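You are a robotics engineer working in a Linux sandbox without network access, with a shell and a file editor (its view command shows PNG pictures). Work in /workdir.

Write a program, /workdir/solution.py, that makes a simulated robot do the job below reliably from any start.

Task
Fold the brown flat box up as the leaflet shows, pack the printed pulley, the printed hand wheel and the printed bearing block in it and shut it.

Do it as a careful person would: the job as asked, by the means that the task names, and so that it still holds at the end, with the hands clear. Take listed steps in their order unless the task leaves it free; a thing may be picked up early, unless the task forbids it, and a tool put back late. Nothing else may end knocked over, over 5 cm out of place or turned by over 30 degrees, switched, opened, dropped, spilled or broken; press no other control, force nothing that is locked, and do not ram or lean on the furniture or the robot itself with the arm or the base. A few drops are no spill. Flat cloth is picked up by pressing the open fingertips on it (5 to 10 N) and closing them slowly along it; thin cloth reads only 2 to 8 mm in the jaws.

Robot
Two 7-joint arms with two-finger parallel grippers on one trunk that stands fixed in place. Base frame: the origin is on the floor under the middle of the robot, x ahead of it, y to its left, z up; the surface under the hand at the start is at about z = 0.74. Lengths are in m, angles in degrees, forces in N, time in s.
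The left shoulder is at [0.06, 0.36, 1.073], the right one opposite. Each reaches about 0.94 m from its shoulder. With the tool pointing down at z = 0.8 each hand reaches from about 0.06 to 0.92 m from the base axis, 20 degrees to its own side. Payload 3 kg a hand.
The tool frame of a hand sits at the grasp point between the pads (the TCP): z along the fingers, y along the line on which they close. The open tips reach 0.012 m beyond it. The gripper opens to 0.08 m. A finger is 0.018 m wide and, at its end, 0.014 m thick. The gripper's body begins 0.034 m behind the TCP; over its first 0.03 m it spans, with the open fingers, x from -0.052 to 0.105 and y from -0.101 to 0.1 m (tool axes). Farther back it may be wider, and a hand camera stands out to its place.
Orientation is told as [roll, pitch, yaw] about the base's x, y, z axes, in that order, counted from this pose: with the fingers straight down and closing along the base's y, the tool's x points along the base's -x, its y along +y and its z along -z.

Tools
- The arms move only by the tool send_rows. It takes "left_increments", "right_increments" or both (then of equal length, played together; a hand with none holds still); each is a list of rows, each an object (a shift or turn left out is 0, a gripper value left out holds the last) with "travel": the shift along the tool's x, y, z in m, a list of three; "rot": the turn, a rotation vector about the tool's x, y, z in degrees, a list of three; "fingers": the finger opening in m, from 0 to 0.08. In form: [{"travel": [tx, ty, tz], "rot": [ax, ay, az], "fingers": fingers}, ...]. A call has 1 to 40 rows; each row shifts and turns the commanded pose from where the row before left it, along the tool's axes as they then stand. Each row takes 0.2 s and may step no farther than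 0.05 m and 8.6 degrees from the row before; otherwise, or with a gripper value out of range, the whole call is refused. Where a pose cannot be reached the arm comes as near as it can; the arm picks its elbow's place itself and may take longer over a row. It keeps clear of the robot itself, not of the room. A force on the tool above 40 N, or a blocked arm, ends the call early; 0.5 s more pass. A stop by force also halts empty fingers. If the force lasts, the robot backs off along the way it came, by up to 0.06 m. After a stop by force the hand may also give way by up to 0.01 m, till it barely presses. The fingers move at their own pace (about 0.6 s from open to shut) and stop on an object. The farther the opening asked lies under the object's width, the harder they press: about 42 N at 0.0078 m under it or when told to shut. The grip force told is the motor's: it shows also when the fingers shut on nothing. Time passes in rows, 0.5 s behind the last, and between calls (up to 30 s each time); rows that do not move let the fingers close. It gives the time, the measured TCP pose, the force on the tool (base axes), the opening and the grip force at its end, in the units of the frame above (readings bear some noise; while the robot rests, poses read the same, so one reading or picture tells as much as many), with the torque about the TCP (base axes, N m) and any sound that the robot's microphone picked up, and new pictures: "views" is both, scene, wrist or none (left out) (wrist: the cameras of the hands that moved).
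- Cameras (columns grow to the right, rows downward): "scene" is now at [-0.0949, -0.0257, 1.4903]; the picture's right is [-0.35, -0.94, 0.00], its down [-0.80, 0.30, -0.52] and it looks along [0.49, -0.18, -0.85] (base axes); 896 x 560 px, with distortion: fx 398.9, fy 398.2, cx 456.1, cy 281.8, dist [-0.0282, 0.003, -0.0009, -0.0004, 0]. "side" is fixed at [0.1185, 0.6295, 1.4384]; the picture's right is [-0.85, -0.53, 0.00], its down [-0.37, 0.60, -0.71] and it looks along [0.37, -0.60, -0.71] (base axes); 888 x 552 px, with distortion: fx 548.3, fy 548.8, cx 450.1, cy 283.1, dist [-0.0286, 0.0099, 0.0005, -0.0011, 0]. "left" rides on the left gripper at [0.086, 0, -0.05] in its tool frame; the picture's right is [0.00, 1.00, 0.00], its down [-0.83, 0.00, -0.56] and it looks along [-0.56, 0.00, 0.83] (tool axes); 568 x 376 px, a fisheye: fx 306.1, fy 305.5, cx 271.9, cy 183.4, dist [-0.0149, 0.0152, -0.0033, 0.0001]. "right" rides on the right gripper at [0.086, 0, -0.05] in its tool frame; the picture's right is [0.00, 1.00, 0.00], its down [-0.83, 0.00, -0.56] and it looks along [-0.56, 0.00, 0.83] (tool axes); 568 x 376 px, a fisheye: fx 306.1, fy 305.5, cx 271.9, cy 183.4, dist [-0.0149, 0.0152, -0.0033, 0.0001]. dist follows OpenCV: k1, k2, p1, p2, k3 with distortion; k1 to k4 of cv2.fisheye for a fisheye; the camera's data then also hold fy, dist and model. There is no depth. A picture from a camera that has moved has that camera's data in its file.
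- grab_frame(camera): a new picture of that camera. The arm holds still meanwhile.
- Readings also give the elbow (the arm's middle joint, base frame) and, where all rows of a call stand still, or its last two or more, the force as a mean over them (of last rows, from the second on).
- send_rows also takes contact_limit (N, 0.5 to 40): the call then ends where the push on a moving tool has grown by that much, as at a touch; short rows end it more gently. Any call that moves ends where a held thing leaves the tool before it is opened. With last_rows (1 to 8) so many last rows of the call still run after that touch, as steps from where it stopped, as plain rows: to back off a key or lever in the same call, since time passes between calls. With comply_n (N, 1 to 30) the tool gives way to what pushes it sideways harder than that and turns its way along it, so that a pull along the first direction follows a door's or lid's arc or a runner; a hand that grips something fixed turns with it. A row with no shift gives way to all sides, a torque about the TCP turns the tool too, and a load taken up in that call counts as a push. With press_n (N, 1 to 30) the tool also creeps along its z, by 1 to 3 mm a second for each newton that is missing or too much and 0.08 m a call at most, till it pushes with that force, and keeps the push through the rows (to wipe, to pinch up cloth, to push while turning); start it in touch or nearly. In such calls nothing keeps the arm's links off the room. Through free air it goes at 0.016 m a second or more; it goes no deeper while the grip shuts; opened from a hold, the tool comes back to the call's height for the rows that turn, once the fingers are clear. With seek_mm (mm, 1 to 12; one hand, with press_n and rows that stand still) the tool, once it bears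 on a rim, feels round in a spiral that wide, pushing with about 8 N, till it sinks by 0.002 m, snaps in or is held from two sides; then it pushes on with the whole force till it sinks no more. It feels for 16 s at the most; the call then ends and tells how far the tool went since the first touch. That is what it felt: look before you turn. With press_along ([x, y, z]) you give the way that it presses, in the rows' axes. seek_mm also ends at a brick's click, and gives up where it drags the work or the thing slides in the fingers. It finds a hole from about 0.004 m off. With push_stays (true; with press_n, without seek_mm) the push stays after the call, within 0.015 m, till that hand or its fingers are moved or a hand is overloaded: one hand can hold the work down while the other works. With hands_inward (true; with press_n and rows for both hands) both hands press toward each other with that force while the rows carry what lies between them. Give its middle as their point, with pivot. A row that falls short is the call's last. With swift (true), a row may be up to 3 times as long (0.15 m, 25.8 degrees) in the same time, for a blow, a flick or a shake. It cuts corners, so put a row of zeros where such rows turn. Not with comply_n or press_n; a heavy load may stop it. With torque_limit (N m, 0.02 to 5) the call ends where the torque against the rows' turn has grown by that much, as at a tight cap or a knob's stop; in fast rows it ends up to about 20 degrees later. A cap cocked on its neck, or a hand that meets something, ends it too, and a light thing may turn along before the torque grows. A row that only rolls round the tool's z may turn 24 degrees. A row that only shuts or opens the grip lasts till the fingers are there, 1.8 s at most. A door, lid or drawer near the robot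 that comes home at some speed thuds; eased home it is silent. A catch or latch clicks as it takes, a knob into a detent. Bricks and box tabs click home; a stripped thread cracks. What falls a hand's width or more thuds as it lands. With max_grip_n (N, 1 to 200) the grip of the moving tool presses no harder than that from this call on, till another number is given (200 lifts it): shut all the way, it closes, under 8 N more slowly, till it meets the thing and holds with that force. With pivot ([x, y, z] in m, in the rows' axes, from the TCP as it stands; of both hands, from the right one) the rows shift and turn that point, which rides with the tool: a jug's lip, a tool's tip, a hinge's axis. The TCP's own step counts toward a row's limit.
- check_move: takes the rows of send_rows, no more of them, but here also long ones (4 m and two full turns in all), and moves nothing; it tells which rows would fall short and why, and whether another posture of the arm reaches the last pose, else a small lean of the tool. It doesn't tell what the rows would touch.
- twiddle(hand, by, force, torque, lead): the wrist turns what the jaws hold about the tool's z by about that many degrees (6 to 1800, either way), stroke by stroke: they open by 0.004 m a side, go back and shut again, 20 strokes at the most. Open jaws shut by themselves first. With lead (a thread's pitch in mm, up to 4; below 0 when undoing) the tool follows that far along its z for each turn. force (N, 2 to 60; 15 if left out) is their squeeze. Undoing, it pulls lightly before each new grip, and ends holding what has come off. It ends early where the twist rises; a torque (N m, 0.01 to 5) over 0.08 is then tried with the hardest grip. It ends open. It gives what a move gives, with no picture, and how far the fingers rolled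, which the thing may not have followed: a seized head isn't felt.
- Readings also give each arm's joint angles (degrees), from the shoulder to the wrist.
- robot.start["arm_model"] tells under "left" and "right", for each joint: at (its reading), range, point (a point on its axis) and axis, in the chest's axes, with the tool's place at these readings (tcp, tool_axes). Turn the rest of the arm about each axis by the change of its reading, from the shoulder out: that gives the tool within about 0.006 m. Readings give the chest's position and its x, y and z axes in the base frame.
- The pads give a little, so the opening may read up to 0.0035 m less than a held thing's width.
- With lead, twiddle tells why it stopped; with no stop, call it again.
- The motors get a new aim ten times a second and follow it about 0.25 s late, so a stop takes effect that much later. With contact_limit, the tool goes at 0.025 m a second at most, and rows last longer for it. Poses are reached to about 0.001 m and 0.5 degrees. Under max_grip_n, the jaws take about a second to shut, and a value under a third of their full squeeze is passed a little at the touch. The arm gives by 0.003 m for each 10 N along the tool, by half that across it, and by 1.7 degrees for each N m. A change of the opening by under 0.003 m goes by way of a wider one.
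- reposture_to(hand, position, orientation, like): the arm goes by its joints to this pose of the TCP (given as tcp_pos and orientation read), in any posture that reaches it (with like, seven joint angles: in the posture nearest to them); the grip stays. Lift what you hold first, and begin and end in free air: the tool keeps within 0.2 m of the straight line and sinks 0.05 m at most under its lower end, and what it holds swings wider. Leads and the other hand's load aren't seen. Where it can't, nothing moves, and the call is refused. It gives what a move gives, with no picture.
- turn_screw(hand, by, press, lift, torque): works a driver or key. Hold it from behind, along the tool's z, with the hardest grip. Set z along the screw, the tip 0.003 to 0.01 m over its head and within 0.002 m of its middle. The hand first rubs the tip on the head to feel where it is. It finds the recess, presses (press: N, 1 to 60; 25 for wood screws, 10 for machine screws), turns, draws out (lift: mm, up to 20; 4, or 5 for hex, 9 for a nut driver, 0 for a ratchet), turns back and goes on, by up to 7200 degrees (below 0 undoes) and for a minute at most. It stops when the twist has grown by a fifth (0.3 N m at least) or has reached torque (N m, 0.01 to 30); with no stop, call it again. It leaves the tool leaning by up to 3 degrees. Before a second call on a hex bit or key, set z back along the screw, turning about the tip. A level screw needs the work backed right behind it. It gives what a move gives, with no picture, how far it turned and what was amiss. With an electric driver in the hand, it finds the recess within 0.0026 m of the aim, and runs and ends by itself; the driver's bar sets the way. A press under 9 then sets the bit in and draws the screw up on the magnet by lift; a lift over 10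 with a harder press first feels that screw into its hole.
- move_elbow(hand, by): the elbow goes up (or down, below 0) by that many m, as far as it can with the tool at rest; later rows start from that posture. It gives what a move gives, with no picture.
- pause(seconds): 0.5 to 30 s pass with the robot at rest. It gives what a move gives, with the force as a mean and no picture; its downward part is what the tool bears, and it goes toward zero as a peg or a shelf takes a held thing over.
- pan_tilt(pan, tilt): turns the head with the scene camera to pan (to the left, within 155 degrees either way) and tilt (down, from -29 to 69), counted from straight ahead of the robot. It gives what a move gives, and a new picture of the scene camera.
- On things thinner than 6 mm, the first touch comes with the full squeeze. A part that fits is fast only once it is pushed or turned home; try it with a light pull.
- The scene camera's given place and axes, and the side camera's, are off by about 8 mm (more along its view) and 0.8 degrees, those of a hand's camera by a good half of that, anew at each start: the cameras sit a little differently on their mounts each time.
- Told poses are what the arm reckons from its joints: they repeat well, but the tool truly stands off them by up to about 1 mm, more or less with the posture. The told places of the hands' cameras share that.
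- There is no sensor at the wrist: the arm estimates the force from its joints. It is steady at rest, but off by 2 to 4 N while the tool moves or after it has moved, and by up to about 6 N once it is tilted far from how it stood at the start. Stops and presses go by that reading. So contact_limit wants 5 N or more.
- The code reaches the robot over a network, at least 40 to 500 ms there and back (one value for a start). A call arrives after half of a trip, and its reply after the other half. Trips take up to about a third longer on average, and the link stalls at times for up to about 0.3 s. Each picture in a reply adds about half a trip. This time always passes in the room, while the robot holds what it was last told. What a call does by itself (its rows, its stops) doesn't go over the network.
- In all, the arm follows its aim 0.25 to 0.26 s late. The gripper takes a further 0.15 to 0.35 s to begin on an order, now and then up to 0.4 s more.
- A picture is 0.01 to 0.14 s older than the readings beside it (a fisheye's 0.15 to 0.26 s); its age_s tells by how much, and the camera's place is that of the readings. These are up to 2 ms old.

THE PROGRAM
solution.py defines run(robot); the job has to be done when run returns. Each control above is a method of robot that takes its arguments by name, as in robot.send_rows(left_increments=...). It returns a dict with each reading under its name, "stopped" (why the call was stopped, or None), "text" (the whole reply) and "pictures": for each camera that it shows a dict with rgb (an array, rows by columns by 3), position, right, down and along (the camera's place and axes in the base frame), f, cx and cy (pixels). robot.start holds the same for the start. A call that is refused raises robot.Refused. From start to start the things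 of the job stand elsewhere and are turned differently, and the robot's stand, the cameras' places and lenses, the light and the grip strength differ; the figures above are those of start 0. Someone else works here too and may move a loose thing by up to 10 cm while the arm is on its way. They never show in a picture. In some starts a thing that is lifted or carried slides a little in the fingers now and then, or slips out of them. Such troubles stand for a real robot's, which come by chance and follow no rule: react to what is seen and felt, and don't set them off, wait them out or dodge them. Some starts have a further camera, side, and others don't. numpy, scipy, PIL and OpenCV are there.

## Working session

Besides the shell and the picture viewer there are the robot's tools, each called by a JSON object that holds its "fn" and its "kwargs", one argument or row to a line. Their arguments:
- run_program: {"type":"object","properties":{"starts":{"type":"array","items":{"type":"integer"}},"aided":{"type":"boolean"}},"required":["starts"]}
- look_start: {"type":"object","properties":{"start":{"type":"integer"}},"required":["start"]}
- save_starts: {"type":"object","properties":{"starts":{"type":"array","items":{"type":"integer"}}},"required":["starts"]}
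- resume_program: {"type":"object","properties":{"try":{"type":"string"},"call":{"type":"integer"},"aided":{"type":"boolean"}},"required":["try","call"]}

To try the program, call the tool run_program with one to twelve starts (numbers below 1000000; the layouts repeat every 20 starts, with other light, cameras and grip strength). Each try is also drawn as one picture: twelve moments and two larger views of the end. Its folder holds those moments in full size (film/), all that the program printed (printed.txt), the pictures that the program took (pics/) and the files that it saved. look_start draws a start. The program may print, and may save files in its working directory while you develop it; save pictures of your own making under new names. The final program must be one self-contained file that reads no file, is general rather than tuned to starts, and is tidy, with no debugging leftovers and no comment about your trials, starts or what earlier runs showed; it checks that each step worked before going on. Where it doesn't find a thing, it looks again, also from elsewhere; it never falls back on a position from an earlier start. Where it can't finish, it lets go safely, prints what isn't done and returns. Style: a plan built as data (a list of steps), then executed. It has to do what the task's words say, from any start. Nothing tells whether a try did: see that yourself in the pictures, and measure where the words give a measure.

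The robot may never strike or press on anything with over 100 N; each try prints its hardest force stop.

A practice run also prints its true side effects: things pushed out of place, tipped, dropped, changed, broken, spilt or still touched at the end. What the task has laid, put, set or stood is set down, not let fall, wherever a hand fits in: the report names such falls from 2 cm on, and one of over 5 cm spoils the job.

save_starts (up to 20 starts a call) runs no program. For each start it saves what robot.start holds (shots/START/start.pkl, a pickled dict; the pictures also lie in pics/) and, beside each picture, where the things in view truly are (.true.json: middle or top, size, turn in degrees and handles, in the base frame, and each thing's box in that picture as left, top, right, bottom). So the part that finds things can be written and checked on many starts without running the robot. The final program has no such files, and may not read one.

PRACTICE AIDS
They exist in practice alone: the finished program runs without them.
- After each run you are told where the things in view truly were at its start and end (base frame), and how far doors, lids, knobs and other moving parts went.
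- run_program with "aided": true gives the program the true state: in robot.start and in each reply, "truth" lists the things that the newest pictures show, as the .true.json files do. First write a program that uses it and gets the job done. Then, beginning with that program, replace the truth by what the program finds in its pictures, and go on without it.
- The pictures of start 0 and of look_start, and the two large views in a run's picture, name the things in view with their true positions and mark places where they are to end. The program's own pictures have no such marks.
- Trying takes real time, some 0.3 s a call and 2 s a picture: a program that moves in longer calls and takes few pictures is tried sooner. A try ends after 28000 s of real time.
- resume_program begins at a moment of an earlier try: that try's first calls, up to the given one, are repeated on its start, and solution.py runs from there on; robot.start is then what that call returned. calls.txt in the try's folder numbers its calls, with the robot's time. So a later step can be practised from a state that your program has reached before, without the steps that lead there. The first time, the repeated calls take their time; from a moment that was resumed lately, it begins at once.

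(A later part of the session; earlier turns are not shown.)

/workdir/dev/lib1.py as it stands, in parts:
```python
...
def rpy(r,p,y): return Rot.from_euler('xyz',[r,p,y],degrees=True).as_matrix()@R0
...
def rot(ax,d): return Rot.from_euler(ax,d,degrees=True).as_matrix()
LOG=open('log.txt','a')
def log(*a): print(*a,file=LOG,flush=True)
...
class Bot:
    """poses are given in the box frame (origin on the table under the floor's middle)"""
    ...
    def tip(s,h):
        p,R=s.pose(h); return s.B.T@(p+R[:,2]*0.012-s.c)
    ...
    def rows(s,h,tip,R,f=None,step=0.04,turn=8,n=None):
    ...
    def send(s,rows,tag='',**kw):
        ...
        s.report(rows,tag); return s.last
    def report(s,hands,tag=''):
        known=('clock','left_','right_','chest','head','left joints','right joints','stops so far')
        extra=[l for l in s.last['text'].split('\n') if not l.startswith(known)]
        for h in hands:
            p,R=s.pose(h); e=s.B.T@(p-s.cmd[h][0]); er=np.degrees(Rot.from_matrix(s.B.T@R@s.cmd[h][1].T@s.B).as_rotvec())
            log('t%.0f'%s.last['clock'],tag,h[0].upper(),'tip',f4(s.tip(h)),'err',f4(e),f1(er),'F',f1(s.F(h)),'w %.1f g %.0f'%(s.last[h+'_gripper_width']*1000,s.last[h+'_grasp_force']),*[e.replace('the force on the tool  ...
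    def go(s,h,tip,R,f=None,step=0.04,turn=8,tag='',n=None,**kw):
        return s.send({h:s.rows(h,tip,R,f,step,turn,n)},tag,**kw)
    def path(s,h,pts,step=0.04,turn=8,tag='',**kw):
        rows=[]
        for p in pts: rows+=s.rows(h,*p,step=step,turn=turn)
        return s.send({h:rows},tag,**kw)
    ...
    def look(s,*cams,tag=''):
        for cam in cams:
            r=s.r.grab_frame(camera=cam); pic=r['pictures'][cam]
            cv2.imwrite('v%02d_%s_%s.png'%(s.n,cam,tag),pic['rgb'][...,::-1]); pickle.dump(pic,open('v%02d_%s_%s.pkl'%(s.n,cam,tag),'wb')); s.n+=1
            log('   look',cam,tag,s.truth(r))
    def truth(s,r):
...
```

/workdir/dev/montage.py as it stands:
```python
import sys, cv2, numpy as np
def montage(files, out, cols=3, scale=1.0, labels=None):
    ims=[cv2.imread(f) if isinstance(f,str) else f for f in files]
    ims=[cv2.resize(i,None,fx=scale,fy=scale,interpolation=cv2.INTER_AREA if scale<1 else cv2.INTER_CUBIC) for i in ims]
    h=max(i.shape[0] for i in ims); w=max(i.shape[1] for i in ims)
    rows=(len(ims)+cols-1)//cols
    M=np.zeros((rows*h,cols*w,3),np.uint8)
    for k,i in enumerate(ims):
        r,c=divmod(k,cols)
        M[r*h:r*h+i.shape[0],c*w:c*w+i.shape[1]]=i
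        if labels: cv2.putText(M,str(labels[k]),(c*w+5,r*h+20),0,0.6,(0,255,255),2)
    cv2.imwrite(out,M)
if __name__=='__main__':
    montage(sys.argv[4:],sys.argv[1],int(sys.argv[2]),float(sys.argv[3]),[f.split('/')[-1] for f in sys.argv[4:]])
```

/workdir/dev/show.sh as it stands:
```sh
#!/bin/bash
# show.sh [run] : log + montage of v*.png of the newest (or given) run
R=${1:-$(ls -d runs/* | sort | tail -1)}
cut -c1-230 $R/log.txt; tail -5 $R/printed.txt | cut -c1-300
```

{"fn": "run_program", "kwargs": {
  "starts": [0],
  "aided": true
}}

```text
start 0: the program ran to its end; ended at 68 s after 27 calls; force stops 0; side effects: flat box is still touched; flat box right side is still touched; picture: runs/008_start0/film.png
truly, at the start (base frame, m): brown flat box middle [0.352, 0.003, 0.741], turned 2.0 degrees; printed pulley middle [0.533, -0.24, 0.75], turned 66.0 degrees; brown flat box inside top [0.352, 0.004, 0.743], turned 2.0 degrees; printed hand wheel middle [0.552, -0.126, 0.75], turned -145.0 degrees; printed bearing block middle [0.328, -0.26, 0.75], turned 156.0 degrees; box leaflet middle [0.743, 0.057, 0.873], turned -101.0 degrees; brown flat box right side middle [0.464, 0.007, 0.741], turned to 0.0 degrees (shut 90.0, open 0.0); brown flat box right back ear middle [0.46, 0.123, 0.741], turned to 0.0 degrees (shut 90.0, open 0.0); cloth tray middle [0.5, -0.51, 0.76], turned -90.0 degrees; brown flat box right front ear middle [0.468, -0.111, 0.741], turned to -0.0 degrees (shut 90.0, open 0.0); brown flat box inner wall middle [0.358, -0.172, 0.741], turned to 0.0 degrees (shut 90.0, open 0.0); brown flat box right lid wing middle [0.446, 0.239, 0.741], turned to 0.0 degrees (shut 90.0, open 0.0); brown flat box back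 wall middle [0.348, 0.12, 0.741], turned to -0.0 degrees (shut 90.0, open 0.0); brown flat box wall top middle [0.357, -0.143, 0.741], turned to -0.0 degrees (shut 90.0, open 0.0); brown flat box front wall middle [0.356, -0.114, 0.741], turned to -0.0 degrees (shut 90.0, open 0.0); brown flat box lid middle [0.344, 0.232, 0.741], turned to 0.0 degrees (shut 90.0, open 0.0)
truly, at the end (base frame, m): brown flat box middle [0.352, 0.002, 0.741], turned 2.0 degrees; printed pulley middle [0.533, -0.24, 0.75], turned 66.0 degrees; brown flat box inside top [0.352, 0.003, 0.743], turned 2.0 degrees; printed hand wheel middle [0.552, -0.126, 0.75], turned -145.0 degrees; printed bearing block middle [0.328, -0.26, 0.75], turned 156.0 degrees; brown flat box right side middle [0.441, 0.005, 0.767], turned to 85.6 degrees (shut 90.0, open 0.0); brown flat box left side middle [0.24, -0.002, 0.742], turned to 0.1 degrees (shut 90.0, open 0.0); brown flat box right back ear middle [0.438, 0.122, 0.767], turned to -2.2 degrees (shut 90.0, open 0.0); brown flat box right front ear middle [0.446, -0.113, 0.767], turned to -2.2 degrees (shut 90.0, open 0.0); brown flat box front wall middle [0.356, -0.116, 0.742], turned to 0.0 degrees (shut 90.0, open 0.0); brown flat box back wall middle [0.348, 0.119, 0.741], turned to 0.1 degrees (shut 90.0, open 0.0); brown flat box left back ear middle [0.236, 0.114, 0.742], turned to 0.1 degrees (shut 90.0, open 0.0); brown flat box left front ear middle [0.244, -0.12, 0.742], turned to 0.0 degrees (shut 90.0, open 0.0); brown flat box wall top middle [0.357, -0.144, 0.742], turned to -0.0 degrees (shut 90.0, open 0.0); brown flat box inner wall middle [0.358, -0.173, 0.742], turned to -0.0 degrees (shut 90.0, open 0.0); brown flat box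 lid middle [0.344, 0.231, 0.742], turned to -0.1 degrees (shut 90.0, open 0.0)
truly, parts that move: brown flat box right side turns from 90 (shut) to 0 (open) degrees: 0 at the start, 0 to 140.7 on the way, 85.6 at the end; brown flat box right back ear turns from 90 (shut) to 0 (open) degrees: 0 at the start, -10.3 to 0 on the way, -2.2 at the end; brown flat box right front ear turns from 90 (shut) to 0 (open) degrees: -0 at the start, -10.3 to -0 on the way, -2.2 at the end; brown flat box inner wall turns from 90 (shut) to 0 (open) degrees: 0 at the start, 0 to 0 on the way, -0 at the end; brown flat box right lid wing turns from 90 (shut) to 0 (open) degrees: 0 at the start, 0 to 0 on the way, 0 at the end; brown flat box back wall turns from 90 (shut) to 0 (open) degrees: -0 at the start, -0 to 0.1 on the way, 0.1 at the end; brown flat box wall top turns from 90 (shut) to 0 (open) degrees: -0 at the start, -0 to -0 on the way, -0 at the end; brown flat box front wall turns from 90 (shut) to 0 (open) degrees: -0 at the start, -0 to -0 on the way, 0 at the end
```

```bash
cd /workdir; dev/show.sh | tail -n +5 | sed 's/w [0-9.]* g [0-9]*//; s/\] \[[-0-9. ]*\] F/] F/; s/ y2.0 t0//'
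```

```text
t6 press L tip [-43.9 -0.0 4.8] err [1.1 -0.0 -3.2] F [-3.7 7.2 24.7]  | box=[-0.2 0.0 1.0]
   look side  box=[-0.2 0.0 1.0]
t8  R tip [156.8 -0.2 4.3] err [-1.2 -0.2 -0.7] F [1.5 -0.8 0.4]  | box=[-0.2 0.0 1.0]
t10 table R tip [157.3 -0.4 0.1] err [0.0 0.0 0.0] F [1.5 -0.5 1.0]  stopped in row 8 (right hand): contact | box=[-0.2 0.0 1.0]
t12 push R tip [150.6 -0.6 0.4] err [3.2 -0.6 1.8] F [9.6 -0.4 -0.1]  | box=[-0.2 0.0 1.0]
t14 lift8 R tip [149.5 -0.9 6.2] err [2.4 -0.9 1.1] F [9.9 0.6 -3.0]  | Rs=6.7 box=[-0.2 -1.0 1.0]
t16 lift16 R tip [148.7 -1.2 11.1] err [3.1 -1.2 -0.4] F [11.1 1.2 -2.3]  | Rs=12.2 box=[-0.2 -1.0 1.0]
t17 lift24 R tip [146.8 -1.3 18.3] err [3.0 -1.2 0.4] F [10.5 0.3 -1.6]  | Rs=20.7 box=[-0.2 -1.0 1.0]
t19 lift32 R tip [144.1 -1.2 24.6] err [2.6 -1.1 0.4] F [10.6 -1.6 -1.8]  | Rs=28.4 box=[-0.2 -1.0 1.0]
t20 lift42 R tip [139.4 -1.0 32.5] err [2.1 -1.0 0.9] F [9.7 0.6 -1.0]  | Rs=37.8 box=[-0.2 -1.0 1.0]
t22 lift55 R tip [131.4 -0.7 40.5] err [1.9 -0.7 0.8] F [9.4 0.5 0.3]  | Rs=50.0 box=[-0.2 -1.0 1.0]
t25 off R tip [169.5 0.3 80.6] err [-0.5 0.3 0.6] F [0.7 -0.5 -1.6]  | Rs=21.0 box=[-0.2 -1.0 1.0]
t28 under R tip [152.6 0.2 3.7] err [-1.1 0.2 0.0] F [0.8 0.3 0.6]  | Rs=21.0 box=[-0.2 -1.0 1.0]
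t32 70 R tip [111.4 -0.4 37.1] err [1.3 -0.4 0.9] F [6.1 0.7 0.8]  | Rs=69.5 box=[-0.2 -1.0 1.0]
t34 90 R tip [98.3 -0.5 40.0] err [1.8 -0.5 0.8] F [6.1 2.3 -0.1]  | Rs=87.2 box=[-0.2 -1.0 1.0]
t36 25 R tip [131.8 -0.4 14.5] err [-0.1 -0.4 -0.2] F [1.2 1.2 1.1]  | Rs=42.5 box=[-0.2 -1.0 1.0]
t38 110 R tip [84.6 -0.2 38.0] err [1.9 -0.3 0.7] F [6.9 0.4 0.3]  | Rs=107.1 box=[-0.2 -1.0 1.0]
t41 45 R tip [123.5 0.1 26.3] err [-0.8 0.0 -0.1] F [0.4 1.0 0.0]  | Rs=53.1 box=[-0.2 -1.0 1.0]
t49 wait R tip [123.7 -0.2 26.3] err [-0.6 -0.2 -0.1] F [0.5 1.0 -0.2]  | Rs=53.1 box=[-0.2 -1.0 1.0]
t52 130 R tip [72.0 -0.8 32.0] err [1.5 -0.8 1.2] F [5.7 0.8 3.0]  | Rs=127.5 box=[-0.2 -1.0 1.0]
t54 65 R tip [113.3 0.1 34.4] err [0.1 0.0 -0.4] F [0.0 0.8 -0.5]  | Rs=67.1 box=[-0.2 -1.0 1.0]
t56 150 R tip [64.5 -0.4 26.0] err [3.4 -0.4 5.5] F [7.8 -2.1 11.2]  | Rbe=-10.3 Rfe=-10.3 Rs=140.7 box=[-0.2 -1.0 1.0]
t59 85 R tip [99.9 0.1 39.5] err [-0.1 0.0 0.6] F [0.6 1.4 0.1]  | Rbe=-2.2 Rfe=-2.3 Rs=85.6 box=[-0.2 -1.0 1.0]
t67 wait R tip [99.9 -0.0 39.5] err [-0.1 -0.1 0.6] F [0.5 1.2 -0.2]  | Rbe=-2.2 Rfe=-2.2 Rs=85.6 box=[-0.2 -1.0 1.0]
   look side  Rbe=-2.2 Rfe=-2.2 Rs=85.6 box=[-0.2 -1.0 1.0]
```

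```bash
cd /workdir
cat runs/008_start0/calls.txt | tail -9
cat > dev/e1.py <<'E'
def run(robot):
    b=Bot(robot,[0.3522,0.003],2.2); b.truth(robot.start)
    def arc(th,r,pre=0):
        c,s=np.cos(np.radians(th)),np.sin(np.radians(th))
        return (0.0866+(r-pre)*c+0.0015*s,0.0015+(r-pre)*s-0.0015*c)
    RR,off=rpy(0,0,180),0.009
    def pose(P,tilt):
        Q=rot('y',tilt); return np.array([P[0],0,P[1]])+Q@np.array([off,0,0]),Q@RR
    b.look('side')
    cur=65
    def sweep(to,tag=''):
        nonlocal cur
        b.path('right',[pose(arc(t,0.04),15) for t in np.linspace(cur,to,int(abs(to-cur)/12)+2)[1:]],tag='%d'%to); cur=to
    sweep(50)
    sweep(130); b.last=robot.pause(seconds=15); b.report(['right'],'wait'); sweep(55)
    for k in range(3):
        sweep(130); sweep(55)
    sweep(142); sweep(55)
E
cat dev/lib1.py dev/e1.py > solution.py
```

```text
19 38.4 s send_rows
20 40.6 s send_rows
21 49.3 s pause
22 51.8 s send_rows
23 53.9 s send_rows
24 56.5 s send_rows
25 58.7 s send_rows
26 67.4 s pause
27 67.6 s grab_frame
```

{"fn": "resume_program", "kwargs": {
  "try": "008_start0",
  "call": 23,
  "aided": true
}}

```text
start 0: the program ran to its end; ended at 93 s after 13 calls; force stops 0; side effects: flat box is still touched; picture: runs/009_start0/film.png
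truly, at the start (base frame, m): brown flat box middle [0.352, 0.003, 0.741], turned 2.0 degrees; printed pulley middle [0.533, -0.24, 0.75], turned 66.0 degrees; brown flat box inside top [0.352, 0.004, 0.743], turned 2.0 degrees; printed hand wheel middle [0.552, -0.126, 0.75], turned -145.0 degrees; printed bearing block middle [0.328, -0.26, 0.75], turned 156.0 degrees; box leaflet middle [0.743, 0.057, 0.873], turned -101.0 degrees; brown flat box right side middle [0.464, 0.007, 0.741], turned to 0.0 degrees (shut 90.0, open 0.0); brown flat box right back ear middle [0.46, 0.123, 0.741], turned to 0.0 degrees (shut 90.0, open 0.0); cloth tray middle [0.5, -0.51, 0.76], turned -90.0 degrees; brown flat box right front ear middle [0.468, -0.111, 0.741], turned to -0.0 degrees (shut 90.0, open 0.0); brown flat box inner wall middle [0.358, -0.172, 0.741], turned to 0.0 degrees (shut 90.0, open 0.0); brown flat box right lid wing middle [0.446, 0.239, 0.741], turned to 0.0 degrees (shut 90.0, open 0.0); brown flat box back wall middle [0.348, 0.12, 0.741], turned to -0.0 degrees (shut 90.0, open 0.0); brown flat box wall top middle [0.357, -0.143, 0.741], turned to -0.0 degrees (shut 90.0, open 0.0); brown flat box front wall middle [0.356, -0.114, 0.741], turned to -0.0 degrees (shut 90.0, open 0.0); brown flat box lid middle [0.344, 0.232, 0.741], turned to 0.0 degrees (shut 90.0, open 0.0)
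truly, at the end (base frame, m): brown flat box middle [0.352, 0.002, 0.741], turned 2.0 degrees; printed pulley middle [0.533, -0.24, 0.75], turned 66.0 degrees; brown flat box inside top [0.352, 0.003, 0.743], turned 2.0 degrees; printed hand wheel middle [0.552, -0.126, 0.75], turned -145.0 degrees; printed bearing block middle [0.328, -0.26, 0.75], turned 156.0 degrees; brown flat box right side middle [0.444, 0.005, 0.767], turned to 78.5 degrees (shut 90.0, open 0.0); brown flat box left side middle [0.24, -0.002, 0.742], turned to 0.1 degrees (shut 90.0, open 0.0); brown flat box right back ear middle [0.44, 0.121, 0.766], turned to -0.8 degrees (shut 90.0, open 0.0); brown flat box right front ear middle [0.448, -0.113, 0.766], turned to -0.8 degrees (shut 90.0, open 0.0); brown flat box front wall middle [0.356, -0.116, 0.742], turned to 0.0 degrees (shut 90.0, open 0.0); brown flat box back wall middle [0.348, 0.119, 0.741], turned to 0.1 degrees (shut 90.0, open 0.0); brown flat box left back ear middle [0.236, 0.114, 0.742], turned to 0.1 degrees (shut 90.0, open 0.0); brown flat box left front ear middle [0.244, -0.12, 0.742], turned to 0.0 degrees (shut 90.0, open 0.0); brown flat box wall top middle [0.357, -0.145, 0.742], turned to -0.0 degrees (shut 90.0, open 0.0); brown flat box inner wall middle [0.358, -0.173, 0.742], turned to -0.0 degrees (shut 90.0, open 0.0); brown flat box lid middle [0.344, 0.231, 0.742], turned to -0.1 degrees (shut 90.0, open 0.0)
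truly, parts that move: brown flat box right side turns from 90 (shut) to 0 (open) degrees: 0 at the start, 0 to 137.3 on the way, 78.5 at the end; brown flat box right back ear turns from 90 (shut) to 0 (open) degrees: 0 at the start, -4.3 to 0 on the way, -0.8 at the end; brown flat box right front ear turns from 90 (shut) to 0 (open) degrees: -0 at the start, -4.3 to -0 on the way, -0.8 at the end; brown flat box inner wall turns from 90 (shut) to 0 (open) degrees: 0 at the start, 0 to 0 on the way, -0 at the end; brown flat box right lid wing turns from 90 (shut) to 0 (open) degrees: 0 at the start, 0 to 0 on the way, 0 at the end; brown flat box back wall turns from 90 (shut) to 0 (open) degrees: -0 at the start, -0 to 0.1 on the way, 0.1 at the end; brown flat box wall top turns from 90 (shut) to 0 (open) degrees: -0 at the start, -0 to -0 on the way, -0 at the end; brown flat box front wall turns from 90 (shut) to 0 (open) degrees: -0 at the start, -0 to -0 on the way, 0 at the end
```

```bash
cd /workdir; dev/show.sh | sed 's/w [0-9.]* g [0-9]*//; s/\] \[[-0-9. ]*\] F/] F/; s/ y2.0 t0//'
```

```text
   look side  Rs=67.1 box=[-0.2 -1.0 1.0]
t56 50 R tip [121.4 0.0 28.9] err [-0.8 0.0 0.1] F [0.2 2.0 -0.7]  | Rs=64.1 box=[-0.2 -1.0 1.0]
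t58 130 R tip [70.9 0.1 32.1] err [0.1 0.1 1.3] F [6.7 2.1 0.4]  | Rs=128.9 box=[-0.2 -1.0 1.0]
t73 wait R tip [70.6 -0.1 32.1] err [-0.2 -0.1 1.3] F [5.9 1.5 0.1]  | Rs=129.3 box=[-0.2 -1.0 1.0]
t76 55 R tip [118.2 0.0 31.6] err [-1.3 0.0 0.5] F [0.3 0.4 -0.6]  | Rs=76.7 box=[-0.2 -1.0 1.0]
t78 130 R tip [70.5 -0.1 31.6] err [-0.3 -0.1 0.8] F [4.1 2.6 0.2]  | Rs=129.9 box=[-0.2 -1.0 1.0]
t80 55 R tip [118.2 0.3 31.2] err [-1.3 0.3 0.1] F [1.0 1.0 1.4]  | Rs=76.8 box=[-0.2 -1.0 1.0]
t82 130 R tip [71.0 0.2 31.6] err [0.2 0.3 0.8] F [5.0 0.8 2.3]  | Rs=129.1 box=[-0.2 -1.0 1.0]
t84 55 R tip [118.2 0.3 31.5] err [-1.3 0.3 0.4] F [1.8 0.4 0.3]  | Rs=76.8 box=[-0.2 -1.0 1.0]
t86 130 R tip [70.8 0.1 31.7] err [0.0 0.1 0.9] F [5.3 1.0 1.7]  | Rs=129.1 box=[-0.2 -1.0 1.0]
t88 55 R tip [118.7 0.4 31.3] err [-0.8 0.4 0.2] F [1.1 0.6 -0.2]  | Rs=76.8 box=[-0.2 -1.0 1.0]
t91 142 R tip [66.6 0.0 27.7] err [1.9 0.0 2.7] F [8.3 -0.2 6.1]  | Rbe=-4.3 Rfe=-4.3 Rs=137.3 box=[-0.2 -1.0 1.0]
t93 55 R tip [119.0 -0.2 30.6] err [-0.5 -0.2 -0.5] F [0.6 0.7 -0.1]  | Rbe=-0.8 Rfe=-0.8 Rs=78.5 box=[-0.2 -1.0 1.0]
```

```bash
cd /workdir; tail -2 runs/009_start0/calls.txt
cat > dev/e1.py <<'E'
def run(robot):
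    b=Bot(robot,[0.3522,0.003],2.2); b.truth(robot.start)
    def arc(th,r,pre=0):
        c,s=np.cos(np.radians(th)),np.sin(np.radians(th))
        return (0.0866+(r-pre)*c+0.0015*s,0.0015+(r-pre)*s-0.0015*c)
    RR,off=rpy(0,0,180),0.009
    def pose(P,tilt):
        Q=rot('y',tilt); return np.array([P[0],0,P[1]])+Q@np.array([off,0,0]),Q@RR
    b.look('side')
    cur=65
    def sweep(to,tag=''):
        nonlocal cur
        b.path('right',[pose(arc(t,0.04),15) for t in np.linspace(cur,to,int(abs(to-cur)/12)+2)[1:]],tag='%d'%to); cur=to
    for T in (2,4,8,25):
        sweep(141); b.last=robot.pause(seconds=T); b.report(['right'],'wait%d'%T); sweep(55)
    b.last=robot.pause(seconds=20); b.report(['right'],'free')
E
cat dev/lib1.py dev/e1.py > solution.py
```

```text
35 90.7 s send_rows
36 93.1 s send_rows
```

{"fn": "resume_program", "kwargs": {
  "try": "008_start0",
  "call": 23,
  "aided": true
}}

```text
start 0: the program ran to its end; ended at 136 s after 14 calls; force stops 0; side effects: flat box is still touched; picture: runs/010_start0/film.png
truly, at the start (base frame, m): brown flat box middle [0.352, 0.003, 0.741], turned 2.0 degrees; printed pulley middle [0.533, -0.24, 0.75], turned 66.0 degrees; brown flat box inside top [0.352, 0.004, 0.743], turned 2.0 degrees; printed hand wheel middle [0.552, -0.126, 0.75], turned -145.0 degrees; printed bearing block middle [0.328, -0.26, 0.75], turned 156.0 degrees; box leaflet middle [0.743, 0.057, 0.873], turned -101.0 degrees; brown flat box right side middle [0.464, 0.007, 0.741], turned to 0.0 degrees (shut 90.0, open 0.0); brown flat box right back ear middle [0.46, 0.123, 0.741], turned to 0.0 degrees (shut 90.0, open 0.0); cloth tray middle [0.5, -0.51, 0.76], turned -90.0 degrees; brown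 flat box right front ear middle [0.468, -0.111, 0.741], turned to -0.0 degrees (shut 90.0, open 0.0); brown flat box inner wall middle [0.358, -0.172, 0.741], turned to 0.0 degrees (shut 90.0, open 0.0); brown flat box right lid wing middle [0.446, 0.239, 0.741], turned to 0.0 degrees (shut 90.0, open 0.0); brown flat box back wall middle [0.348, 0.12, 0.741], turned to -0.0 degrees (shut 90.0, open 0.0); brown flat box wall top middle [0.357, -0.143, 0.741], turned to -0.0 degrees (shut 90.0, open 0.0); brown flat box front wall middle [0.356, -0.114, 0.741], turned to -0.0 degrees (shut 90.0, open 0.0); brown flat box lid middle [0.344, 0.232, 0.741], turned to 0.0 degrees (shut 90.0, open 0.0)
truly, at the end (base frame, m): brown flat box middle [0.353, 0.002, 0.741], turned 2.0 degrees; printed pulley middle [0.533, -0.24, 0.75], turned 66.0 degrees; brown flat box inside top [0.352, 0.003, 0.743], turned 2.0 degrees; printed hand wheel middle [0.552, -0.126, 0.75], turned -145.0 degrees; printed bearing block middle [0.328, -0.26, 0.75], turned 156.0 degrees; brown flat box right side middle [0.443, 0.005, 0.767], turned to 82.0 degrees (shut 90.0, open 0.0); brown flat box left side middle [0.24, -0.002, 0.742], turned to 0.1 degrees (shut 90.0, open 0.0); brown flat box right back ear middle [0.439, 0.121, 0.767], turned to -0.8 degrees (shut 90.0, open 0.0); brown flat box right front ear middle [0.447, -0.113, 0.767], turned to -0.8 degrees (shut 90.0, open 0.0); brown flat box front wall middle [0.357, -0.116, 0.742], turned to 0.0 degrees (shut 90.0, open 0.0); brown flat box back wall middle [0.348, 0.119, 0.741], turned to 0.1 degrees (shut 90.0, open 0.0); brown flat box left back ear middle [0.236, 0.114, 0.742], turned to 0.1 degrees (shut 90.0, open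 0.0); brown flat box left front ear middle [0.245, -0.12, 0.742], turned to -0.0 degrees (shut 90.0, open 0.0); brown flat box wall top middle [0.358, -0.145, 0.742], turned to -0.0 degrees (shut 90.0, open 0.0); brown flat box inner wall middle [0.359, -0.173, 0.742], turned to -0.0 degrees (shut 90.0, open 0.0); brown flat box lid middle [0.344, 0.231, 0.742], turned to -0.1 degrees (shut 90.0, open 0.0)
truly, parts that move: brown flat box right side turns from 90 (shut) to 0 (open) degrees: 0 at the start, 0 to 137.7 on the way, 82 at the end; brown flat box right back ear turns from 90 (shut) to 0 (open) degrees: 0 at the start, -6.5 to 0 on the way, -0.8 at the end; brown flat box right front ear turns from 90 (shut) to 0 (open) degrees: -0 at the start, -6.5 to -0 on the way, -0.8 at the end; brown flat box inner wall turns from 90 (shut) to 0 (open) degrees: 0 at the start, 0 to 0 on the way, -0 at the end; brown flat box right lid wing turns from 90 (shut) to 0 (open) degrees: 0 at the start, 0 to 0 on the way, 0 at the end; brown flat box back wall turns from 90 (shut) to 0 (open) degrees: -0 at the start, -0 to 0.1 on the way, 0.1 at the end; brown flat box wall top turns from 90 (shut) to 0 (open) degrees: -0 at the start, -0 to -0 on the way, -0 at the end; brown flat box front wall turns from 90 (shut) to 0 (open) degrees: -0 at the start, -0 to -0 on the way, 0 at the end
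```

```bash
cd /workdir; dev/show.sh | sed 's/w [0-9.]* g [0-9]*//; s/\] \[[-0-9. ]*\] F/] F/; s/ y2.0 t0//'
```

```text
   look side  Rs=67.1 box=[-0.2 -1.0 1.0]
t56 141 R tip [67.1 -0.3 28.2] err [1.9 -0.3 2.7] F [6.0 0.8 4.9]  | Rbe=-2.5 Rfe=-2.5 Rs=136.1 box=[-0.2 -1.0 1.0]
t59 wait2 R tip [66.6 -0.3 27.8] err [1.4 -0.3 2.3] F [5.2 0.6 4.6]  | Rbe=-4.9 Rfe=-4.9 Rs=137.0 box=[-0.2 -1.0 1.0]
t62 55 R tip [118.6 -0.1 31.4] err [-0.9 -0.1 0.3] F [0.1 0.6 0.3]  | Rbe=-0.9 Rfe=-0.9 Rs=76.8 box=[-0.2 -1.0 1.0]
t64 141 R tip [66.7 0.6 28.3] err [1.4 0.6 2.8] F [5.2 1.0 4.9]  | Rbe=-3.4 Rfe=-3.4 Rs=136.5 box=[-0.2 -1.0 1.0]
t69 wait4 R tip [66.4 0.6 28.0] err [1.1 0.6 2.5] F [4.7 1.1 4.4]  | Rbe=-5.1 Rfe=-5.2 Rs=137.1 box=[-0.2 -1.0 1.0]
t71 55 R tip [118.4 0.2 31.8] err [-1.1 0.2 0.7] F [0.2 0.6 -0.2]  | Rbe=-0.9 Rfe=-0.9 Rs=80.8 box=[-0.2 -1.0 1.0]
t73 141 R tip [66.9 0.2 28.0] err [1.6 0.2 2.5] F [5.8 0.9 5.2]  | Rbe=-3.8 Rfe=-3.8 Rs=136.8 box=[-0.2 -1.0 1.0]
t82 wait8 R tip [66.5 0.2 27.7] err [1.3 0.2 2.2] F [5.4 0.6 4.9]  | Rbe=-5.8 Rfe=-5.8 Rs=137.4 box=[-0.2 -1.0 1.0]
t84 55 R tip [118.1 0.2 31.3] err [-1.4 0.2 0.2] F [0.8 -0.3 -0.3]  | Rbe=-0.9 Rfe=-0.9 Rs=81.8 box=[-0.2 -1.0 1.0]
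t87 141 R tip [67.0 0.1 28.2] err [1.7 0.1 2.7] F [5.5 1.1 5.7]  | Rbe=-3.6 Rfe=-3.6 Rs=136.8 box=[-0.2 -1.0 1.0]
t112 wait25 R tip [66.4 0.1 27.7] err [1.2 0.1 2.2] F [5.1 1.2 5.0]  | Rbe=-6.5 Rfe=-6.5 Rs=137.7 box=[-0.2 -1.0 1.0]
t115 55 R tip [119.0 0.2 31.0] err [-0.5 0.2 -0.1] F [0.6 0.8 -0.2]  | Rbe=-0.8 Rfe=-0.9 Rs=82.0 box=[-0.2 -1.0 1.0]
t136 free R tip [119.1 0.2 31.2] err [-0.5 0.2 0.1] F [1.1 1.0 -0.8]  | Rbe=-0.8 Rfe=-0.8 Rs=82.0 box=[0.8 -1.0 1.0]
```

```bash
cd /workdir
python3 - <<'E'
s=open('dev/lib1.py').read()
s=s.replace("    def report(s,hands,tag=''):\n","    def report(s,hands,tag=''):\n        import json\n        print(json.dumps({k:v for k,v in s.last.items() if k.startswith(('left_','right_','clock','truth'))}|{'tag':tag}),file=JL,flush=True)\n")
s=s.replace("LOG=open('log.txt','a')","LOG=open('log.txt','a'); JL=open('joints.jsonl','a')")
open('dev/lib1.py','w').write(s)
E
cat > dev/e1.py <<'E'
def run(robot):
    b=Bot(robot,[0.456,0.218],-20)
    RL=rpy(0,0,-90); RR=rpy(0,0,90)
    # survey pictures
    b.send({'left':b.rows('left',[-0.05,0.25,0.25],rpy(0,0,-20),0.08),'right':b.rows('right',[0.0,-0.35,0.25],rpy(0,0,20),0.08)})
    b.look('scene')
    for h,yaw,cam in (('left',0,[-0.06,0.12,0.26]),('left',-90,[0,0.2,0.24]),('left',-90,[0,0.42,0.24]),('right',0,[-0.06,-0.06,0.26]),('right',90,[0,-0.15,0.24])):
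        R=rpy(0,0,yaw)@rot('y',18)
        b.go(h,np.array(cam)-R@np.array([0.086,0,-0.062]),R); b.look(h)
    b.go('right',[0,-0.25,0.1],RR)
    # one hand: drag and twist
    b.go('left',[0,0.0,0.008],RL)
    b.send({'left':[{}]*3},press_n=6,tag='press')
    b.cmd['left']=b.pose('left'); z=b.tip('left')[2]
    b.go('left',[-0.03,0.0,z],RL,step=0.008,press_n=6,tag='drag')
    b.cmd['left']=b.pose('left'); z=b.tip('left')[2]
    b.go('left',[-0.03,0.0,z],rpy(0,0,-80),turn=3,press_n=6,tag='twist')
    b.go('left',[-0.03,0.0,0.05],rpy(0,0,-80))
    # two hands
    b.send({'left':b.rows('left',[0,0.25,0.05],RL,0.04),'right':b.rows('right',[-0.03,-0.05,0.05],RR,0.04)})
    b.send({'left':b.rows('left',[0,0.25,0.006],RL),'right':b.rows('right',[-0.03,-0.05,0.006],RR)})
    b.send({'left':[{}]*3,'right':[{}]*3},press_n=6,tag='press2')
    for h in('left','right'): b.cmd[h]=b.pose(h)
    Q=rot('z',12)
    tl=Q@np.array([0.03,0.3,0])+[-0.05,-0.05,b.tip('left')[2]]; tr=np.array([-0.05,-0.05,b.tip('right')[2]])
    b.send({'left':b.rows('left',tl,Q@RL,n=10),'right':b.rows('right',tr,Q@RR,n=10)},press_n=6,tag='drag2')
    for h in('left','right'): b.cmd[h]=b.pose(h)
    b.send({'left':b.rows('left',tl+[0,0,0.1],Q@RL),'right':b.rows('right',tr+[0,0,0.1],Q@RR)},tag='up')
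    b.look('left','side')
    b.last=robot.move_elbow(hand='left',by=-0.08); b.report(['left'],'elbow')
    b.go('left',tl+[0.1,-0.05,0.1],Q@RL); b.go('left',tl+[-0.1,0.0,0.1],Q@RL)
    b.look('scene')
E
cat dev/lib1.py dev/e1.py > solution.py
```

```text
(no output)
```

{"fn": "run_program", "kwargs": {
  "starts": [10],
  "aided": true
}}

```text
start 10: the program ran to its end; ended at 42 s after 29 calls; force stops 0; side effects: none; picture: runs/011_start10/film.png
truly, at the start (base frame, m): brown flat box middle [0.456, 0.218, 0.741], turned -20.0 degrees; printed pulley middle [0.368, -0.083, 0.75], turned 8.0 degrees; brown flat box inside top [0.457, 0.219, 0.743], turned -20.0 degrees; printed hand wheel middle [0.642, -0.064, 0.75], turned 177.0 degrees; printed bearing block middle [0.507, -0.045, 0.75], turned -58.0 degrees; brown flat box back wall middle [0.497, 0.328, 0.741], turned to -0.0 degrees (shut 90.0, open 0.0); brown flat box right back ear middle [0.602, 0.288, 0.741], turned to 0.0 degrees (shut 90.0, open 0.0); brown flat box lid middle [0.536, 0.433, 0.741], turned to 0.0 degrees (shut 90.0, open 0.0); brown flat box right lid wing middle [0.633, 0.4, 0.741], turned to 0.0 degrees (shut 90.0, open 0.0); brown flat box right side middle [0.562, 0.179, 0.741], turned to 0.0 degrees (shut 90.0, open 0.0); brown flat box left back ear middle [0.392, 0.366, 0.741], turned to 0.0 degrees (shut 90.0, open 0.0); brown flat box left lid wing middle [0.442, 0.471, 0.741], turned to 0.0 degrees (shut 90.0, open 0.0); brown flat box left side middle [0.351, 0.257, 0.741], turned to 0.0 degrees (shut 90.0, open 0.0); brown flat box lid flap middle [0.574, 0.533, 0.741], turned to 0.0 degrees (shut 90.0, open 0.0); box leaflet middle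 [0.845, 0.228, 0.873], turned -85.0 degrees; cloth tray middle [0.55, -0.36, 0.76], turned -90.0 degrees
truly, at the end (base frame, m): brown flat box middle [0.431, 0.23, 0.741], turned -16.0 degrees; printed pulley middle [0.368, -0.083, 0.75], turned 8.0 degrees; brown flat box inside top [0.432, 0.232, 0.743], turned -16.0 degrees; printed hand wheel middle [0.642, -0.064, 0.75], turned 177.0 degrees; printed bearing block middle [0.507, -0.045, 0.75], turned -58.0 degrees; brown flat box left lid wing middle [0.398, 0.482, 0.742], turned to 0.2 degrees (shut 90.0, open 0.0); brown flat box front wall middle [0.399, 0.118, 0.742], turned to 0.0 degrees (shut 90.0, open 0.0); brown flat box wall top middle [0.391, 0.09, 0.742], turned to -0.0 degrees (shut 90.0, open 0.0); brown flat box left side middle [0.324, 0.261, 0.742], turned to 0.1 degrees (shut 90.0, open 0.0); brown flat box left front ear middle [0.291, 0.148, 0.742], turned to 0.0 degrees (shut 90.0, open 0.0); brown flat box inner wall middle [0.383, 0.062, 0.742], turned to -0.0 degrees (shut 90.0, open 0.0); brown flat box lid middle [0.495, 0.45, 0.742], turned to -0.0 degrees (shut 90.0, open 0.0); brown flat box left back ear middle [0.356, 0.373, 0.742], turned to 0.0 degrees (shut 90.0, open 0.0); brown flat box right side middle [0.539, 0.199, 0.742], turned to 0.0 degrees (shut 90.0, open 0.0); brown flat box right front ear middle [0.506, 0.086, 0.742], turned to 0.0 degrees (shut 90.0, open 0.0); brown flat box lid flap middle [0.525, 0.554, 0.742], turned to 0.1 degrees (shut 90.0, open 0.0)
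truly, parts that move: brown flat box back wall turns from 90 (shut) to 0 (open) degrees: -0 at the start, -0 to -0 on the way, 0 at the end; brown flat box right back ear turns from 90 (shut) to 0 (open) degrees: 0 at the start, 0 to 0.1 on the way, 0.1 at the end; brown flat box lid turns from 90 (shut) to 0 (open) degrees: 0 at the start, 0 to 0 on the way, -0 at the end; brown flat box right lid wing turns from 90 (shut) to 0 (open) degrees: 0 at the start, 0 to 0.1 on the way, 0.1 at the end; brown flat box right side turns from 90 (shut) to 0 (open) degrees: 0 at the start, 0 to 0 on the way, 0 at the end; brown flat box left back ear turns from 90 (shut) to 0 (open) degrees: 0 at the start, 0 to 0 on the way, 0 at the end; brown flat box left lid wing turns from 90 (shut) to 0 (open) degrees: 0 at the start, 0 to 0.2 on the way, 0.2 at the end; brown flat box left side turns from 90 (shut) to 0 (open) degrees: 0 at the start, 0 to 0.1 on the way, 0.1 at the end
```

```bash
cd /workdir; dev/show.sh | grep -v look | tail -n +9 | sed 's/w [0-9.]* g [0-9]*//; s/ y2.0 t0//'; R=$(ls -d runs/* | sort | tail -1); python3 -c "
import json
for l in open('$R/joints.jsonl'):
    d=json.loads(l); print(d['tag'],d['left_joint angles'],d['right_joint angles'])
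"; python3 dev/montage.py dev/m0.png 2 0.75 $R/v0[678]*.png $R/v02*.png
```

```text
t21  L tip [0.7 0.1 7.8] err [0.7 0.1 -0.2] [0.1 0.2 0.0] F [-1.3 0.1 0.4]  | box=[0.0 0.0 1.0] y-20.0 t0
t23 press L tip [0.8 0.1 3.5] err [0.8 0.1 -4.5] [0.0 -0.1 -0.0] F [-0.4 -0.5 2.7]  | box=[0.9 0.3 1.0] y-20.0 t0
t24 drag L tip [-29.5 0.0 3.4] err [0.5 0.0 -0.1] [0.0 0.0 -0.0] F [3.2 -1.1 5.5]  | box=[-11.4 -0.9 1.0] y-21.0 t0
t26 twist L tip [-30.9 -0.2 3.4] err [-0.9 -0.2 0.0] [0.0 0.0 -0.2] F [-1.1 -1.0 4.7]  | box=[-11.4 -0.9 1.0] y-21.0 t0
t27  L tip [-31.7 0.5 47.6] err [-1.7 0.5 -2.4] [0.0 0.0 -0.2] F [-0.0 -0.2 -1.8]  | box=[-11.4 -0.9 2.0] y-21.0 t0
t29  L tip [-1.9 250.4 47.5] err [-1.9 0.5 -2.5] [-0.2 -0.1 0.2] F [-0.9 -1.4 -2.0]  | box=[-11.4 -0.9 2.0] y-21.0 t0
t29  R tip [-30.3 -51.4 50.7] err [-0.4 -1.4 0.7] [-0.2 -0.1 0.1] F [1.8 -0.7 0.7]  | box=[-11.4 -0.9 2.0] y-21.0 t0
t30  L tip [-1.4 249.8 4.4] err [-1.4 -0.2 -1.6] [0.0 -0.2 0.3] F [-1.0 0.9 1.1]  | box=[-11.4 -0.9 2.0] y-21.0 t0
t30  R tip [-29.8 -50.7 7.1] err [0.1 -0.7 1.1] [-0.1 -0.1 0.1] F [-0.4 0.8 -0.3]  | box=[-11.4 -0.9 2.0] y-21.0 t0
t31 press2 L tip [-0.8 250.1 3.3] err [-0.8 0.1 -2.7] [0.1 -0.1 0.3] F [-1.7 0.6 6.7]  | box=[-11.4 -0.9 1.0] y-21.0 t0
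t31 press2 R tip [-29.7 -51.5 3.1] err [0.3 -1.5 -2.9] [-0.1 -0.0 0.1] F [0.3 -2.9 7.0]  | box=[-11.4 -0.9 1.0] y-21.0 t0
t34 drag2 L tip [-82.8 249.4 3.4] err [0.2 -0.3 0.1] [0.0 0.0 -0.4] F [2.0 -1.3 5.8]  | box=[-26.7 3.1 1.0] y-16.0 t0
t34 drag2 R tip [-49.9 -49.1 3.2] err [0.1 0.9 0.1] [0.2 0.0 0.0] F [4.2 -1.1 6.4]  | box=[-26.7 3.1 1.0] y-16.0 t0
t35 up L tip [-84.2 250.3 100.7] err [-1.2 0.6 -2.6] [0.0 0.0 0.2] F [-0.5 0.2 -1.0]  | box=[-27.6 2.7 1.0] y-16.0 t0
t35 up R tip [-50.4 -50.0 99.9] err [-0.4 0.1 -3.2] [-0.2 0.2 -0.0] F [1.6 1.3 -2.7]  | box=[-27.6 2.7 1.0] y-16.0 t0
t38 elbow L tip [-83.9 250.8 100.9] err [-0.8 1.2 -2.4] [0.0 0.0 0.2] F [-1.1 -0.8 -1.0]  | box=[-27.6 2.7 1.0] y-16.0 t0
t40  L tip [16.8 200.0 100.4] err [-0.2 0.3 -2.9] [-0.0 0.1 0.1] F [-1.2 0.3 0.6]  | box=[-27.6 2.7 1.0] y-16.0 t0
t42  L tip [-184.0 249.6 100.7] err [-0.9 -0.0 -2.6] [0.0 0.0 -0.0] F [-1.0 -0.2 -1.7]  | box=[-27.6 2.7 1.0] y-16.0 t0
 [-3.2, -11.9, -11.0, 142.7, -2.8, 49.1, -52.1] [23.3, -27.1, 19.2, 155.7, 11.0, 50.6, 33.6]
 [4.3, 4.1, 1.3, 134.5, -5.4, 58.8, -10.9] [23.3, -27.1, 19.1, 155.6, 11.1, 50.8, 33.4]
 [3.3, -1.5, 1.3, 149.5, -33.9, 31.8, -76.1] [23.3, -27.1, 19.1, 155.6, 11.1, 50.8, 33.4]
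 [-10.8, 11.9, -8.6, 133.5, -28.8, 26.0, -103.9] [23.3, -27.1, 19.1, 155.6, 11.1, 50.8, 33.4]
 [-10.6, 11.9, -8.7, 133.7, -29.2, 25.8, -103.4] [29.0, 31.4, 23.9, 99.2, 5.7, 58.2, 67.2]
 [-10.6, 11.9, -8.7, 133.7, -29.2, 25.9, -103.4] [29.9, 37.0, 30.5, 93.0, -22.4, 74.1, -2.1]
 [-10.7, 11.9, -8.7, 133.6, -29.2, 25.9, -103.4] [10.9, 11.9, 34.7, 144.6, -15.0, 26.1, -11.7]
 [7.4, 22.6, 8.2, 148.6, -20.0, 9.7, -75.2] [10.9, 11.9, 34.7, 144.5, -15.0, 26.4, -11.7]
press [7.7, 23.5, 7.6, 148.5, -20.4, 8.7, -75.1] [10.9, 11.9, 34.7, 144.5, -15.0, 26.4, -11.6]
drag [9.0, 21.4, 5.6, 153.6, -22.1, 5.4, -73.8] [10.9, 11.9, 34.7, 144.5, -15.0, 26.5, -11.6]
twist [11.1, 21.2, 4.3, 154.1, -18.5, 5.1, -66.6] [10.9, 11.9, 34.7, 144.5, -15.0, 26.5, -11.6]
 [4.0, 11.9, 12.7, 156.8, -12.9, 11.9, -71.1] [10.9, 11.9, 34.7, 144.5, -15.0, 26.5, -11.6]
 [-24.2, 21.6, 11.4, 138.4, -11.3, 20.8, -112.9] [33.1, 42.2, 25.5, 103.8, -26.9, 40.2, 3.8]
 [-21.6, 28.6, 8.2, 136.5, -14.6, 15.5, -110.1] [35.0, 47.4, 23.0, 101.9, -28.9, 36.8, 4.9]
press2 [-21.5, 28.8, 8.1, 136.3, -14.7, 15.5, -109.9] [35.1, 47.8, 22.8, 101.8, -29.1, 36.4, 4.8]
drag2 [-24.4, 23.3, 4.9, 148.9, -13.3, 8.1, -105.2] [34.8, 48.2, 24.9, 102.3, -31.7, 36.4, -3.6]
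up [-31.6, 4.6, 14.2, 152.6, -2.8, 22.9, -112.6] [30.7, 37.1, 30.5, 105.5, -25.8, 44.6, -7.1]
elbow [-104.3, 39.6, 79.3, 147.1, -63.1, 44.7, -71.5] [30.7, 37.1, 30.5, 105.5, -25.8, 44.6, -7.1]
 [-80.8, 43.0, 72.4, 136.1, -61.1, 48.0, -61.6] [30.7, 37.1, 30.5, 105.5, -25.8, 44.6, -7.1]
 [-131.4, 39.0, 90.1, 160.2, -67.1, 43.0, -79.2] [30.7, 37.2, 30.5, 105.5, -25.8, 44.7, -7.1]
```

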